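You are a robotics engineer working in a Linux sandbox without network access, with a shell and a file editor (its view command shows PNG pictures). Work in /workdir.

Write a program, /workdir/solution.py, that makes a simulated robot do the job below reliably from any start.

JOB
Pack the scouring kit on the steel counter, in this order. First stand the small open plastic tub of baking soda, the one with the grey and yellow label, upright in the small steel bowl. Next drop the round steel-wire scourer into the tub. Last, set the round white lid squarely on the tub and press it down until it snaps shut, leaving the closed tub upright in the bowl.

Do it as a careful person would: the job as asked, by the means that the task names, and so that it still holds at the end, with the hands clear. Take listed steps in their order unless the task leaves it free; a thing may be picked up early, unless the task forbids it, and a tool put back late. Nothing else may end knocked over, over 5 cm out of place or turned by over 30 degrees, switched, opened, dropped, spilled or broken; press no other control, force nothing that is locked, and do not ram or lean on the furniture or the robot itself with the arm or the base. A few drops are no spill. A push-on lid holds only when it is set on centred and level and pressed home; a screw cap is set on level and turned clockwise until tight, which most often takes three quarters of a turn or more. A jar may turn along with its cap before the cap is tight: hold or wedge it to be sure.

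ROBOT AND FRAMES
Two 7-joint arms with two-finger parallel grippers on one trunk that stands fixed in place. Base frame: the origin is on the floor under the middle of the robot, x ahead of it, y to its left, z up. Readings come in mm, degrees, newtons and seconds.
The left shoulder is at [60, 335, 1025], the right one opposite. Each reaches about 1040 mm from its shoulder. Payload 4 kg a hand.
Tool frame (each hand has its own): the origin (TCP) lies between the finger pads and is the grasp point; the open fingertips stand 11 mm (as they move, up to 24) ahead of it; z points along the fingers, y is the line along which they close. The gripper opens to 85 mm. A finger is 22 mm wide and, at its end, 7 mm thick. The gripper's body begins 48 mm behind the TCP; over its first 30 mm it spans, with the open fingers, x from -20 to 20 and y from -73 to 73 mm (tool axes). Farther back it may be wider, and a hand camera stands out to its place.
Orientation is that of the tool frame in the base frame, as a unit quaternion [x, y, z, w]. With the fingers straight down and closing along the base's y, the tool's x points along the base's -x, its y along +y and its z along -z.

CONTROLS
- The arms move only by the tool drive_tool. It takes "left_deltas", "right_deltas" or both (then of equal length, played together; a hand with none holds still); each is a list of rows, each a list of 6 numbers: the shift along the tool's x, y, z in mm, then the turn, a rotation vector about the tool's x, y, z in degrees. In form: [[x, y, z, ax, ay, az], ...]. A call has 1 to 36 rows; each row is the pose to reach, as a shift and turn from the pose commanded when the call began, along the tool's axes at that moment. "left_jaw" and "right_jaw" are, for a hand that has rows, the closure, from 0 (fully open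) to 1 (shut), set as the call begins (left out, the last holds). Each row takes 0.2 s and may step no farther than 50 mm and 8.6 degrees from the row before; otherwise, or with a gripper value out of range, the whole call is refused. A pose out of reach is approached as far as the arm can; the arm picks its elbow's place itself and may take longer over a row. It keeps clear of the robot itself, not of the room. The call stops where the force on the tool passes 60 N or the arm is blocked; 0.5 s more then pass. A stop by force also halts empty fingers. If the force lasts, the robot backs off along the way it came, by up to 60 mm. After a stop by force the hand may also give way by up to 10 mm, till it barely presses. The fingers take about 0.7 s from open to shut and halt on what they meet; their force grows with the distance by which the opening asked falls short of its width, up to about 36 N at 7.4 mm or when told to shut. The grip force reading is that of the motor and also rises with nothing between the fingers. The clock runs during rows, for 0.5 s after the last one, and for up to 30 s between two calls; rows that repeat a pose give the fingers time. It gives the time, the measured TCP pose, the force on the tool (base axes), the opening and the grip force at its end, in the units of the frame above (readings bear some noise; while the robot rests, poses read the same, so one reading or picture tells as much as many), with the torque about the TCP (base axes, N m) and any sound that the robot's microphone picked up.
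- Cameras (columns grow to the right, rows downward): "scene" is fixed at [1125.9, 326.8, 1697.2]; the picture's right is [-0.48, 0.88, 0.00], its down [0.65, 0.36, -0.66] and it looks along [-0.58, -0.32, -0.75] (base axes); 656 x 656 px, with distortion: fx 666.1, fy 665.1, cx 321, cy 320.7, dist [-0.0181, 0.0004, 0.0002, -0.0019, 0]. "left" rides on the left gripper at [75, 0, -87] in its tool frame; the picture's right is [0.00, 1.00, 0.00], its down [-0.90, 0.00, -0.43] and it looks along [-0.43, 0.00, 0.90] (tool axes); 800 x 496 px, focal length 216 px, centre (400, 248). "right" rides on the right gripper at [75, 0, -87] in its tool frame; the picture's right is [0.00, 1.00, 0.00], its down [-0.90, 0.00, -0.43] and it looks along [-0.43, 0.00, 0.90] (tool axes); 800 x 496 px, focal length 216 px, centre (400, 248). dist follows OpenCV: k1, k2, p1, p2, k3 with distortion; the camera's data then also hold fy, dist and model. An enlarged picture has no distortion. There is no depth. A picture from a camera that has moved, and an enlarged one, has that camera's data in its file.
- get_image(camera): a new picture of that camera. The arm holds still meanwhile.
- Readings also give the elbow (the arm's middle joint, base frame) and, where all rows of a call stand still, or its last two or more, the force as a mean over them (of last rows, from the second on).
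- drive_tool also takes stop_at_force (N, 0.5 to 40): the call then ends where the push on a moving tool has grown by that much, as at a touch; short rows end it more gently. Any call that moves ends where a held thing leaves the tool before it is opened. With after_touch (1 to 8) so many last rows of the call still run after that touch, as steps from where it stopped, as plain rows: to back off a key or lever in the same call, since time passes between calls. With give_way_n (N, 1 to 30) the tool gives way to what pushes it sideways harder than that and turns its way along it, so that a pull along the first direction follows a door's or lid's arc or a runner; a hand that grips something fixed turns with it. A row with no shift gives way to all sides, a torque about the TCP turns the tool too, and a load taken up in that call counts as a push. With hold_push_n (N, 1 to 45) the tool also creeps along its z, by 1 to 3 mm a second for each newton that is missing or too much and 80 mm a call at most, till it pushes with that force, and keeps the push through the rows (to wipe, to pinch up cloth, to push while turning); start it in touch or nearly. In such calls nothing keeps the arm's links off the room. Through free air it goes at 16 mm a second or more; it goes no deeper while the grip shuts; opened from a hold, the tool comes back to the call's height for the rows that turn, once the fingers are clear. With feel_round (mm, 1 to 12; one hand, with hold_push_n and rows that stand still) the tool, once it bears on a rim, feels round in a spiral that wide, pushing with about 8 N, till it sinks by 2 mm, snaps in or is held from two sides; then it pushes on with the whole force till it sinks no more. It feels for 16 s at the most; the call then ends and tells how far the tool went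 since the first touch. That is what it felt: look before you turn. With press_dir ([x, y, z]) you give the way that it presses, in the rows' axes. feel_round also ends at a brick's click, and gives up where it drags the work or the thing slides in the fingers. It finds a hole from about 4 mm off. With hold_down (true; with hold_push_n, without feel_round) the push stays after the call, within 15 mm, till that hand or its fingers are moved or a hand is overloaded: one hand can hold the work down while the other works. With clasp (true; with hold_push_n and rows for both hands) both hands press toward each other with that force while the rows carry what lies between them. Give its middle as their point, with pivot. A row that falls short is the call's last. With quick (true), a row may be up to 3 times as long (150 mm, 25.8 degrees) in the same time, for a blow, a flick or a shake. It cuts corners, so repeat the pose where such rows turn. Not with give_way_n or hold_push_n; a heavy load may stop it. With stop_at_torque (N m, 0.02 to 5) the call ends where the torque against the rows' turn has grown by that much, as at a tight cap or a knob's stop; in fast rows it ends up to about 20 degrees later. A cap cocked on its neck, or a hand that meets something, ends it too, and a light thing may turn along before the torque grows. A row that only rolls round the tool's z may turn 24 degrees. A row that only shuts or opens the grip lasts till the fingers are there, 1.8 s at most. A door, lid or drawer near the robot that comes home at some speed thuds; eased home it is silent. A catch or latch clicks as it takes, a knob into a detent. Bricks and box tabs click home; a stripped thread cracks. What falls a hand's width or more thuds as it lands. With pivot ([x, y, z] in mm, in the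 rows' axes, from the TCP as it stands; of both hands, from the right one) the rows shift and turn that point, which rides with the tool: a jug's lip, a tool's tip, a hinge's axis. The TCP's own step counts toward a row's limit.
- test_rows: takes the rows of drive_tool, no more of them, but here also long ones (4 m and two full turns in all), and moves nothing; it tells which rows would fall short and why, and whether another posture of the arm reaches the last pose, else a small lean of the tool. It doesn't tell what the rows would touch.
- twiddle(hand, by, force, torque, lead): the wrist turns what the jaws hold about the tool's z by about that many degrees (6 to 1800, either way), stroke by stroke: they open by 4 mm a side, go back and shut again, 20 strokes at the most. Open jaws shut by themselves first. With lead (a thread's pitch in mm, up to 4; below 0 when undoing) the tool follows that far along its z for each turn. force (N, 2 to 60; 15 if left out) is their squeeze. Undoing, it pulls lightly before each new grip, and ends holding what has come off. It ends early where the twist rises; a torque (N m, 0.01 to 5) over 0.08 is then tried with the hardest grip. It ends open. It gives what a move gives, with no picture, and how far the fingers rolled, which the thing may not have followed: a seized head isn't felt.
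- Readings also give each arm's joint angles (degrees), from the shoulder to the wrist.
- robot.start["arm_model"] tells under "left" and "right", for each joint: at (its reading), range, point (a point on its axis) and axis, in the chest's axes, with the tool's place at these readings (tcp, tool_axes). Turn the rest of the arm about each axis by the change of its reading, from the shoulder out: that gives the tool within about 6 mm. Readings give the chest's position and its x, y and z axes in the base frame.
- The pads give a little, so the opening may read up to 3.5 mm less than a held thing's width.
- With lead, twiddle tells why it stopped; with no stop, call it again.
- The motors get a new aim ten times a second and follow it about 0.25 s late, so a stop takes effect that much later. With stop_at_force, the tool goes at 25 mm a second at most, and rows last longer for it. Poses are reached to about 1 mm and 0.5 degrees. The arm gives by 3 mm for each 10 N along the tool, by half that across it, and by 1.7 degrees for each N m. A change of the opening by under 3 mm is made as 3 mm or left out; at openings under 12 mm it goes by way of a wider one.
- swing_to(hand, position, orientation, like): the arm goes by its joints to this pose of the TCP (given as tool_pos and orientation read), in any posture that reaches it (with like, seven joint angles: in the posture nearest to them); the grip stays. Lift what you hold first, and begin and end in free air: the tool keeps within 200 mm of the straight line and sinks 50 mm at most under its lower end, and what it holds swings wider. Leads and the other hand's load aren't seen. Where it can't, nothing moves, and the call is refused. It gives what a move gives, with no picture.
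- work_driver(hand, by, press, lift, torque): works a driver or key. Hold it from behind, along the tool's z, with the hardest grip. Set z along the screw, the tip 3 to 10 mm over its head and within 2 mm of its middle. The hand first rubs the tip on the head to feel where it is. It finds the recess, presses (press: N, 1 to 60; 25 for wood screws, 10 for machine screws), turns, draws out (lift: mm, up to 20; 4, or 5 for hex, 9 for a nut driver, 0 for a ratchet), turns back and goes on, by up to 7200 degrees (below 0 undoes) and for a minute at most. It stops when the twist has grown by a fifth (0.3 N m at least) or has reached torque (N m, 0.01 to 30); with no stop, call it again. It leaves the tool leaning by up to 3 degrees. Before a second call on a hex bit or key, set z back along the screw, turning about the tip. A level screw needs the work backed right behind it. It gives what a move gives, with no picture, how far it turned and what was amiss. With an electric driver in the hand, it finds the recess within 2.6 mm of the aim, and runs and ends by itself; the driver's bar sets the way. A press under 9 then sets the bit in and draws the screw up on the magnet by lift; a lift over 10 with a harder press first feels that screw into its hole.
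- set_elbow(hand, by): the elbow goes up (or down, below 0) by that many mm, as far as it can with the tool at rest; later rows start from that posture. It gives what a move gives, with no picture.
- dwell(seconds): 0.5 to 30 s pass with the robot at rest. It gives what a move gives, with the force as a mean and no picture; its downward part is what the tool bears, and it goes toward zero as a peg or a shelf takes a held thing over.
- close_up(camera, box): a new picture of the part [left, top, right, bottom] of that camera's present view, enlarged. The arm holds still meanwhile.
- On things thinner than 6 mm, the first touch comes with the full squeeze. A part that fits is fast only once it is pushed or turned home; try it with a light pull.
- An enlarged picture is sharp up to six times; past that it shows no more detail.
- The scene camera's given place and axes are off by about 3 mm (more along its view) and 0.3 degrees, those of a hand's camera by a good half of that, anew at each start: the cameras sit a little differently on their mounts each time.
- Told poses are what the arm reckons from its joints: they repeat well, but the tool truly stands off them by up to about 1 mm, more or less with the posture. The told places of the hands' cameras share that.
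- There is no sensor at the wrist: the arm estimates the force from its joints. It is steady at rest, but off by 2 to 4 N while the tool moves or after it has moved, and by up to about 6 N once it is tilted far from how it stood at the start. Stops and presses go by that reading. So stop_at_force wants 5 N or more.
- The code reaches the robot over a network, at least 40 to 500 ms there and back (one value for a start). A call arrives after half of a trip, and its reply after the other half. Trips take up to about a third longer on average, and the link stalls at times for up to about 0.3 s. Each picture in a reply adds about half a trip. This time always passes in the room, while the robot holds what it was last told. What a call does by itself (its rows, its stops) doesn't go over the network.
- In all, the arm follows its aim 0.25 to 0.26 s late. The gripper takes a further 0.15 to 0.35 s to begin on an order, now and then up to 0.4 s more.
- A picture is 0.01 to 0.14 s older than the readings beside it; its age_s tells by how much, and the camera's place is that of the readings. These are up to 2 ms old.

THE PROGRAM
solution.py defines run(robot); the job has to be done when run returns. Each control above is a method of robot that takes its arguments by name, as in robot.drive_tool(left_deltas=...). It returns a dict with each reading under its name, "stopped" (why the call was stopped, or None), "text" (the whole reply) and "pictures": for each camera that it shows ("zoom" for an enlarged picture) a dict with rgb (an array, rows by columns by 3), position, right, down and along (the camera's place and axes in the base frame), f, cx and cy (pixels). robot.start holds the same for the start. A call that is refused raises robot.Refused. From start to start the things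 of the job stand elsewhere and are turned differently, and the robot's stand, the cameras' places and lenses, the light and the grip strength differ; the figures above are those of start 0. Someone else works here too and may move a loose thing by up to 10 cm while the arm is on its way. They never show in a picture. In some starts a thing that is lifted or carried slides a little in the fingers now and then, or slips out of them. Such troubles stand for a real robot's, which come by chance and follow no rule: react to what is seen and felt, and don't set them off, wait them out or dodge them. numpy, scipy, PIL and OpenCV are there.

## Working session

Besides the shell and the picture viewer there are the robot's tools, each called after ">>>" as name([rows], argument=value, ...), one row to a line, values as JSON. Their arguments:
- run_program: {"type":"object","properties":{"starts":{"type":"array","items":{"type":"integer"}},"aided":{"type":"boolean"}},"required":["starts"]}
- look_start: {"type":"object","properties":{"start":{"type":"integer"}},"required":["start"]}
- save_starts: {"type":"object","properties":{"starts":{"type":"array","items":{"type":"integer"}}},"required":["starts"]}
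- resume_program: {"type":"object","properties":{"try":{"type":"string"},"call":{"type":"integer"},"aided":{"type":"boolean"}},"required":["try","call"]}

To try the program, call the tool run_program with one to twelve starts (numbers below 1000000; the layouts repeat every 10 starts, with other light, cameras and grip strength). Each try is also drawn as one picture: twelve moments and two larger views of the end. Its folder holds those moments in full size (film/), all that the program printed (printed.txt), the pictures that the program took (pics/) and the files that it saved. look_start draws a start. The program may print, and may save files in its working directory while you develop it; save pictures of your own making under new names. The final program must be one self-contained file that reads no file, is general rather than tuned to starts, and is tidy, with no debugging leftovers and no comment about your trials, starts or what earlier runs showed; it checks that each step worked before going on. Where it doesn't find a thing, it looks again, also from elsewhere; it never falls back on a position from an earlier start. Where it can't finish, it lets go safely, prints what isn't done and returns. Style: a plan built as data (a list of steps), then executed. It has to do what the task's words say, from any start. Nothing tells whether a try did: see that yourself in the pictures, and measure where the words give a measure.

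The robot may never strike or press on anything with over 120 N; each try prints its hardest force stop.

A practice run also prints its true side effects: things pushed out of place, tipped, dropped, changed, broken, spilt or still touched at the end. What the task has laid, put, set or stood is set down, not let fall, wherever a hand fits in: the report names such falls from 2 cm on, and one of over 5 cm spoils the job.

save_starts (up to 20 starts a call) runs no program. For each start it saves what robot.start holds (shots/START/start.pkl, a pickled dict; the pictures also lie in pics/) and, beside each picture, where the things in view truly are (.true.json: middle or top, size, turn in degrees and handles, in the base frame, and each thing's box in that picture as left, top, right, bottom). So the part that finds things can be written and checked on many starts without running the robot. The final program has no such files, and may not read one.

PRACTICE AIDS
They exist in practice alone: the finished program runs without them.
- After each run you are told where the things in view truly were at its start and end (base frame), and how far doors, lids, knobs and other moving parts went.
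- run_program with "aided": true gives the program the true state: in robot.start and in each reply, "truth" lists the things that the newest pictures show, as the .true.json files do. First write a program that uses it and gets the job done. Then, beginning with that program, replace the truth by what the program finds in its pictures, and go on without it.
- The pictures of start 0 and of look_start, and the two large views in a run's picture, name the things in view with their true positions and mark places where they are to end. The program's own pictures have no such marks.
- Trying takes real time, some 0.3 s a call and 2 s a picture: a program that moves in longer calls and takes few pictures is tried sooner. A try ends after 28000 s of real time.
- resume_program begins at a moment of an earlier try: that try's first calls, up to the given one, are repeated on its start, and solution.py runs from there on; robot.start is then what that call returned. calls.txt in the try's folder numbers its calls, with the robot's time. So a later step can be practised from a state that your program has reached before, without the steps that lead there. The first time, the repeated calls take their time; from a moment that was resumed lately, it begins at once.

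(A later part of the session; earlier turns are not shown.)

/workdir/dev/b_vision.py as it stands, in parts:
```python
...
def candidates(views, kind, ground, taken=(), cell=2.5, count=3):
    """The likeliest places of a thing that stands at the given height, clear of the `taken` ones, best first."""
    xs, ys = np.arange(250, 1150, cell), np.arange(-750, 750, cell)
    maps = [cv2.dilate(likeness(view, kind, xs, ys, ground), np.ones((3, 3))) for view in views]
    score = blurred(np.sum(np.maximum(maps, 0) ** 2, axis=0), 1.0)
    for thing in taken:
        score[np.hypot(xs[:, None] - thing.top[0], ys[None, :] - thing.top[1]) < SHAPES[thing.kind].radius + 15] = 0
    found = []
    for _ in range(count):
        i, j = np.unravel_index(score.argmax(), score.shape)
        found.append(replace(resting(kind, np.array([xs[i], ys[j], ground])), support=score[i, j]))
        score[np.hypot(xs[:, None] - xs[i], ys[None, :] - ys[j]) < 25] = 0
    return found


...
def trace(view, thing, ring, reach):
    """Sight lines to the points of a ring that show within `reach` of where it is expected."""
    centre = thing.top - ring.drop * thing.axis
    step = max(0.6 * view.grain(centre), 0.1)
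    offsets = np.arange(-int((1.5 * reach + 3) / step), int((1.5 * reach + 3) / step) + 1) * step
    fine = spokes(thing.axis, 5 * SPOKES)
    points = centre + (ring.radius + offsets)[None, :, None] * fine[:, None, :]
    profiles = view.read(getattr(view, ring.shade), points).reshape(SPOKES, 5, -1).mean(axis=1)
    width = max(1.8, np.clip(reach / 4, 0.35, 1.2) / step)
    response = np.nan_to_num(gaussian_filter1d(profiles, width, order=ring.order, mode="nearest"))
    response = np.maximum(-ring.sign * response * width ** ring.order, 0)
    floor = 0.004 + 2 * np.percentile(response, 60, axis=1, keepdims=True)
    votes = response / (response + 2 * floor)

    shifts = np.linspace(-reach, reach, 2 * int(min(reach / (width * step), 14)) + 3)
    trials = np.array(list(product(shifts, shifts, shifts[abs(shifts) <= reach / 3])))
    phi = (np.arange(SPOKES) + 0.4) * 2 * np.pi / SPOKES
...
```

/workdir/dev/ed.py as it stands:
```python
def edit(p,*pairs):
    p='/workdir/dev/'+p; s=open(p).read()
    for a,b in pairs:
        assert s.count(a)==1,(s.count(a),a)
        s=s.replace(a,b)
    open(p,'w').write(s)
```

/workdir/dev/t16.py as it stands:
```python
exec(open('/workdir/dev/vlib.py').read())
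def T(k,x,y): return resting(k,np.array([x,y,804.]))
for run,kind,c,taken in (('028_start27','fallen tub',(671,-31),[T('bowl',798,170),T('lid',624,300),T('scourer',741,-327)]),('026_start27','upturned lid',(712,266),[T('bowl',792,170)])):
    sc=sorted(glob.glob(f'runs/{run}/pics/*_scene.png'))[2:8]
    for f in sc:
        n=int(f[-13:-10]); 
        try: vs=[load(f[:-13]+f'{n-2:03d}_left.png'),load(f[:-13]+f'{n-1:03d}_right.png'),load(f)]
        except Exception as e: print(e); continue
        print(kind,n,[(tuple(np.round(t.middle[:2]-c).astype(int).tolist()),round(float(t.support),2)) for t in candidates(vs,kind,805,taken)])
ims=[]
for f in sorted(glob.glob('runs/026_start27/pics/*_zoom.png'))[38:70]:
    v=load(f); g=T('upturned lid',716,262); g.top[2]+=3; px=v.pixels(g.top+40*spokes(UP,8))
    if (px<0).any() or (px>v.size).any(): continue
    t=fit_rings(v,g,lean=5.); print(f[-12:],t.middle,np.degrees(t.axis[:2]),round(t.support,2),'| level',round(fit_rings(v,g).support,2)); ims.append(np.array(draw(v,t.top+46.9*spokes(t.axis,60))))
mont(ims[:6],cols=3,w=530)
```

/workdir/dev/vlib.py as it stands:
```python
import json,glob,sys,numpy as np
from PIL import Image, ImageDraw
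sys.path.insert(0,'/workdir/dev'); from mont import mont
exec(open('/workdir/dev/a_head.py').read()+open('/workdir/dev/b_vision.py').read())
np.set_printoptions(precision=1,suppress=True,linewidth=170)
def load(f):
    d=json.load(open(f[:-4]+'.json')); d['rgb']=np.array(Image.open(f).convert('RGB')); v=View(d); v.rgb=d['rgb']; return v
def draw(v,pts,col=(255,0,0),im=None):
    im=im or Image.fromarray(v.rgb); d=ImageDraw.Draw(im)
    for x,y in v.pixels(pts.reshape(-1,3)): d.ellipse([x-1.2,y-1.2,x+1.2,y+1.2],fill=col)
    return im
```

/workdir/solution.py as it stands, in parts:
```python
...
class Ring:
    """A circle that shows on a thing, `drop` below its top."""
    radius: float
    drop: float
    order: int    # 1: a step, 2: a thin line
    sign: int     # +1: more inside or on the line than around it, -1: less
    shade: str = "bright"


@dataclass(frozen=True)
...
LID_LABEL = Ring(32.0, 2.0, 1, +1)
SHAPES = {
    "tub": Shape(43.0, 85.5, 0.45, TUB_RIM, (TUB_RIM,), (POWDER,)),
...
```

View /workdir/v.png

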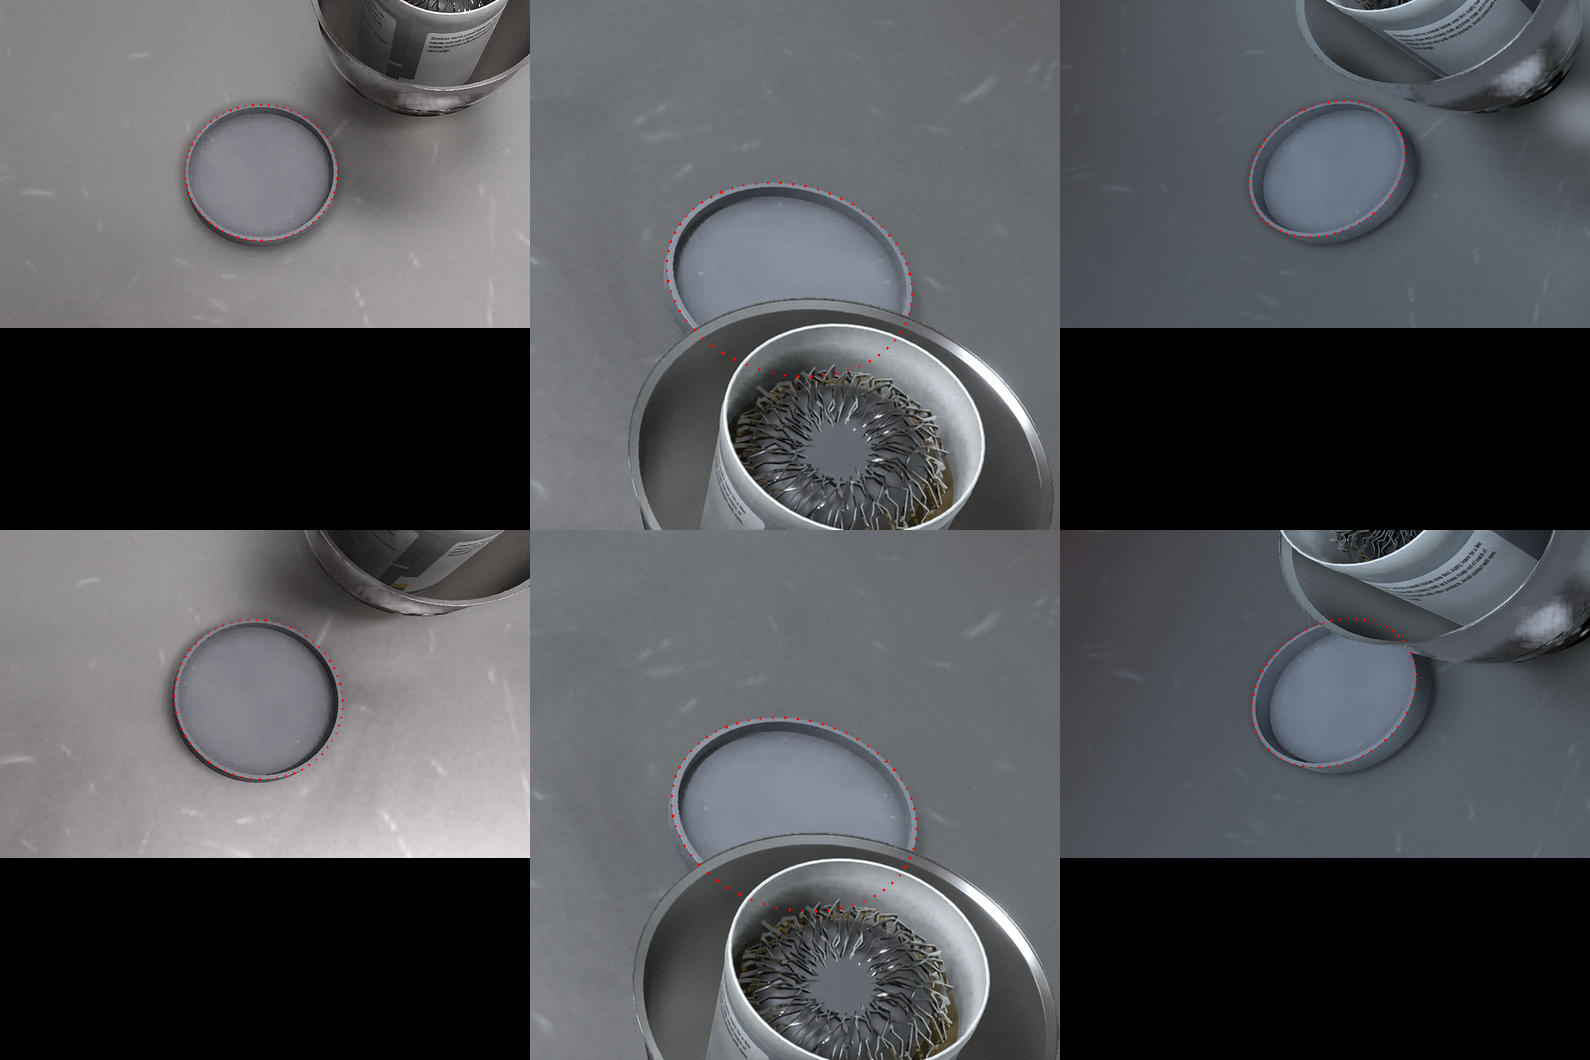

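```bash
cd /workdir; python3 - <<'E'
import sys; sys.path.insert(0,'dev'); from ed import edit
edit('a_head.py',('''    shade: str = "bright"
''','''    shade: str = "bright"
    width: float = 0.35
'''),('''Ring(45.2, 0.0, 2, +1), (Ring(46.9, 0.0, 1, +1), Ring(43.6, 0.0, 1, -1))),''','''LID_SKIRT, (LID_SKIRT,), blur=0.4),'''),
('''SHAPES = {''','''LID_SKIRT = Ring(45.3, 0.0, 2, +1, width=1.4)
SHAPES = {'''))
edit('b_vision.py',('np.clip(reach / 4, 0.35, 1.2) / step)','max(min(reach / 4, 1.2), ring.width) / step)'),
('int((1.5 * reach + 3) / step), int((1.5 * reach + 3) / step) + 1) * step','half, half + 1) * step'),
('    offsets = np.arange(-','    half = int((1.5 * reach + 2 + 3 * ring.width) / step)\n    offsets = np.arange(-'),
('.radius + 15] = 0','.radius + 28] = 0'))
E
python3 dev/t16.py
```

```text
fallen tub 47 [((79, -232), 0.1), ((26, -24), 0.08), ((-6, -29), 0.08)]
fallen tub 64 [((34, -242), 0.13), ((29, -22), 0.13), ((4, -4), 0.12)]
fallen tub 80 [((59, -232), 0.16), ((4, -14), 0.13), ((26, -26), 0.11)]
fallen tub 97 [((2, -2), 0.18), ((24, -14), 0.15), ((-24, -4), 0.1)]
[Errno 2] No such file or directory: 'runs/028_start27/pics/108_left.json'
fallen tub 125 [((29, -22), 0.15), ((4, -4), 0.14), ((34, -242), 0.11)]
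upturned lid 137 [((-2, -4), 1.04), ((-17, 16), 0.28), ((-267, -448), 0.27)]
upturned lid 153 [((-4, -4), 1.01), ((143, -18), 0.44), ((-20, -24), 0.28)]
upturned lid 168 [((0, -4), 0.99), ((116, 6), 0.4), ((-7, -28), 0.33)]
upturned lid 183 [((-4, -4), 0.75), ((-274, -446), 0.41), ((-372, -151), 0.25)]
upturned lid 195 [((-4, -4), 0.75), ((-272, -446), 0.3), ((-377, -156), 0.24)]
upturned lid 210 [((-4, -6), 1.02), ((143, -18), 0.44), ((-424, -274), 0.32)]
154_zoom.png [714.2 265.  805.6] [-0.4 -0.4] 1.0 | level 1.0
155_zoom.png [711.  269.4 792.4] [-0.2  0. ] 0.69 | level 0.69
156_zoom.png [716.5 269.1 803.5] [-0.3 -0.1] 1.0 | level 1.0
169_zoom.png [712.2 263.6 806.3] [-0.1 -0.4] 1.0 | level 1.0
170_zoom.png [711.4 268.6 793.2] [ 0.1 -0. ] 0.68 | level 0.68
171_zoom.png [715.4 271.7 802. ] [-0.3 -0.2] 0.79 | level 0.78
184_zoom.png [713.7 265.6 807.1] [0.1 0.1] 1.0 | level 1.0
185_zoom.png [711.1 269.1 792.6] [ 0.1 -0.1] 0.68 | level 0.68
186_zoom.png [714.2 268.5 802.6] [-0.4 -0.1] 0.93 | level 0.93
187_zoom.png [713.7 265.6 807.2] [0.2 0.1] 0.92 | level 0.92
```

View /workdir/v.png

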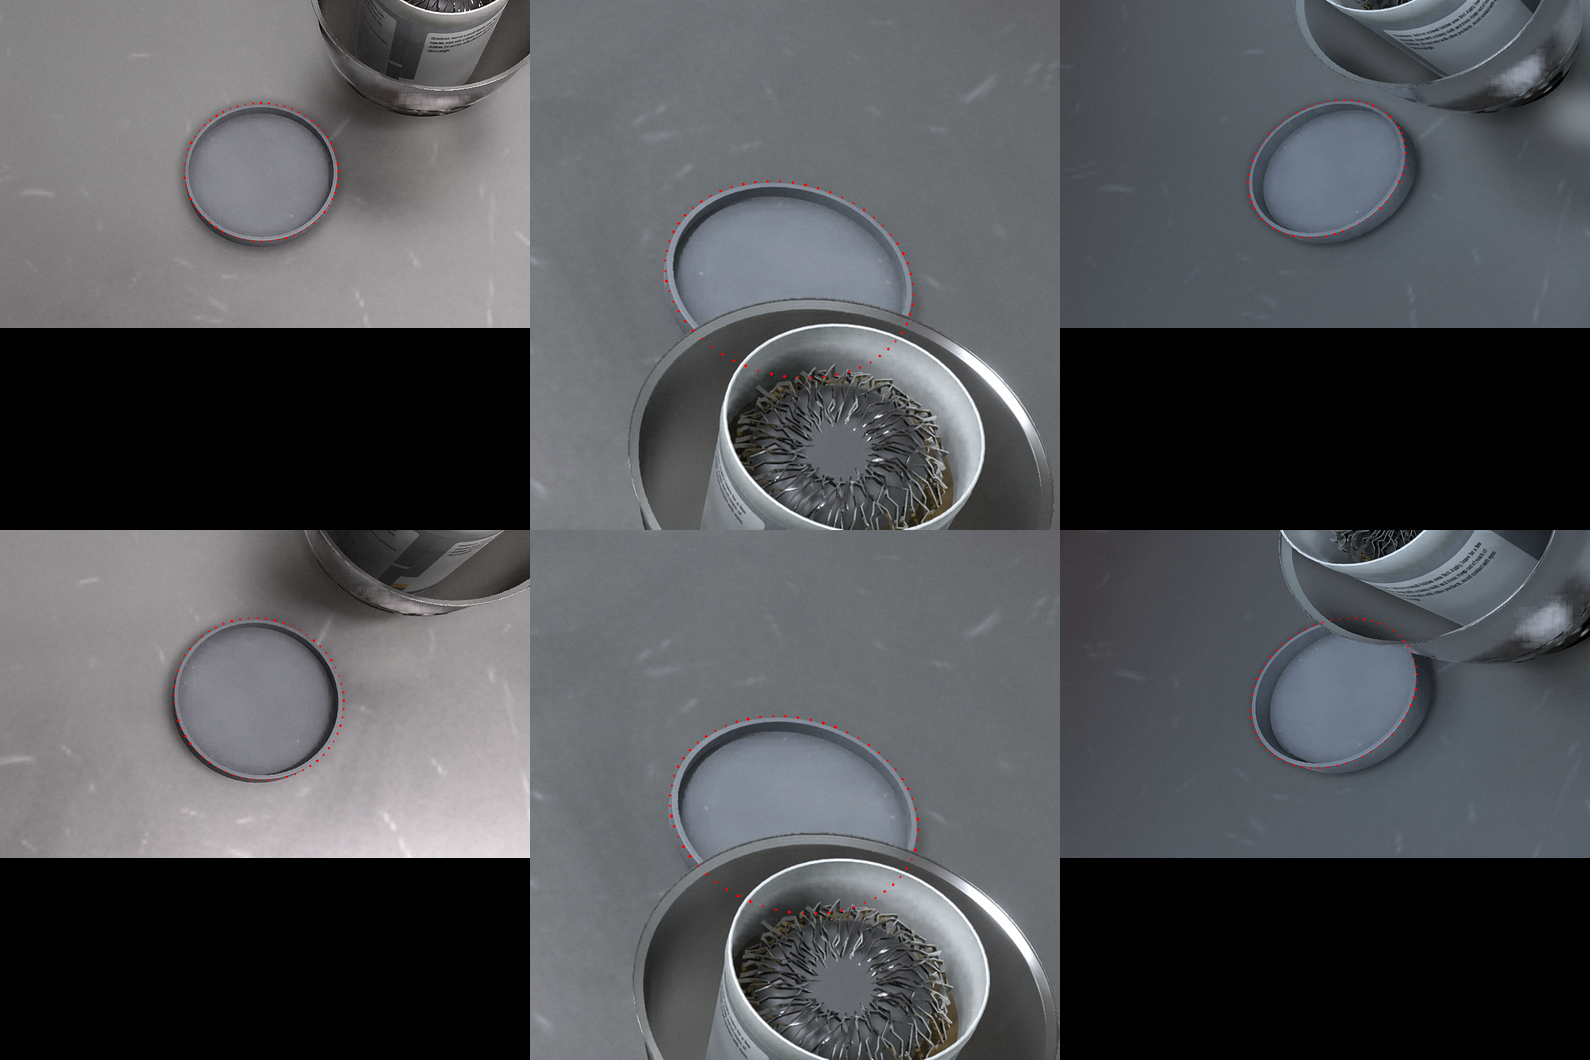

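```bash
cd /workdir
grep -h -A7 "route ('scourer" runs/030_start*/log.txt | grep -E "^  [0-9]" | head -3; grep -h "load" runs/030_start*/log.txt runs/028_start*/log.txt | awk '{ if ($(NF-2)<70) print $(NF-2),$NF}' | tr '\n' ';'; grep -h "slipped\|left the tool" runs/019*/log.txt runs/019*/printed.txt runs/022*/log.txt 2>/dev/null | cut -c1-140 | sort | uniq | head -20
```

```text
  53.7 4.1 -90.0 -33.75
  54.0 4.6 -90.0 33.75
  53.5 6.3 -90.0 -56.25
53.0 3.8;53.6 3.5;53.3 4.1;51.6 4.2;53.6 4.6;53.3 4.5;53.2 2.5;53.2 3.8;52.4 3.4;54.0 3.5;51.2 5.0;52.5 4.2;53.6 3.6;53.6 4.1;53.0 4.0;53.0 4.1;   [111] stop [791.5, 159.2, 932.9] F [1.6, 2.1, 2.4] w 78.0 0.1 the held thing left the tool; the comman 
   [139] stop [524.1, 136.7, 910.7] F [-0.2, -0.2, -0.6] w 75.1 0.2 the held thing left the tool; the commanded pose is now the measured one
   [139] stop [850.4, 300.0, 937.7] F [-0.3, 0.1, -1.4] w 75.1 0.1 the held thing left the tool; the comman 
   [171] stop [526.5, 135.0, 894.3] F [1.5, 1.3, -2.3] w 77.2 0.0 the held thing left the tool; the commanded pose is now the measured one 
   [173] stop [520.2, 138.1, 862.4] F [0.9, 1.6, -1.6] w 73.6 16.6 the held thing left the tool; the comman 
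   [22] stop [771.3, -43.1, 984.5] F [-0.6, -1.5, 0.0] w 0.0 30.1 the held thing left the tool; the comman 
   [46] stop [625.7, -19.4, 981.5] F [-0.1, 0.9, 1.5] w 0.0 35.4 the held thing left the tool; the comman 
   [66] stop [675.0, 117.1, 981.4] F [-1.3, 0.4, 2.0] w 0.0 35.5 the held thing left the tool; the comman 
   [94] stop [667.4, 247.1, 906.9] F [-1.3, 1.1, -1.7] w 77.2 0.0 the held thing left the tool; the comman 
Trying again to snap the lid onto the tub: the lid slipped out of the fingers.
Trying again to stand the tub in the bowl: the left hand was stopped: stopped in row 11 (left hand): the held thing left the tool; the comma
```

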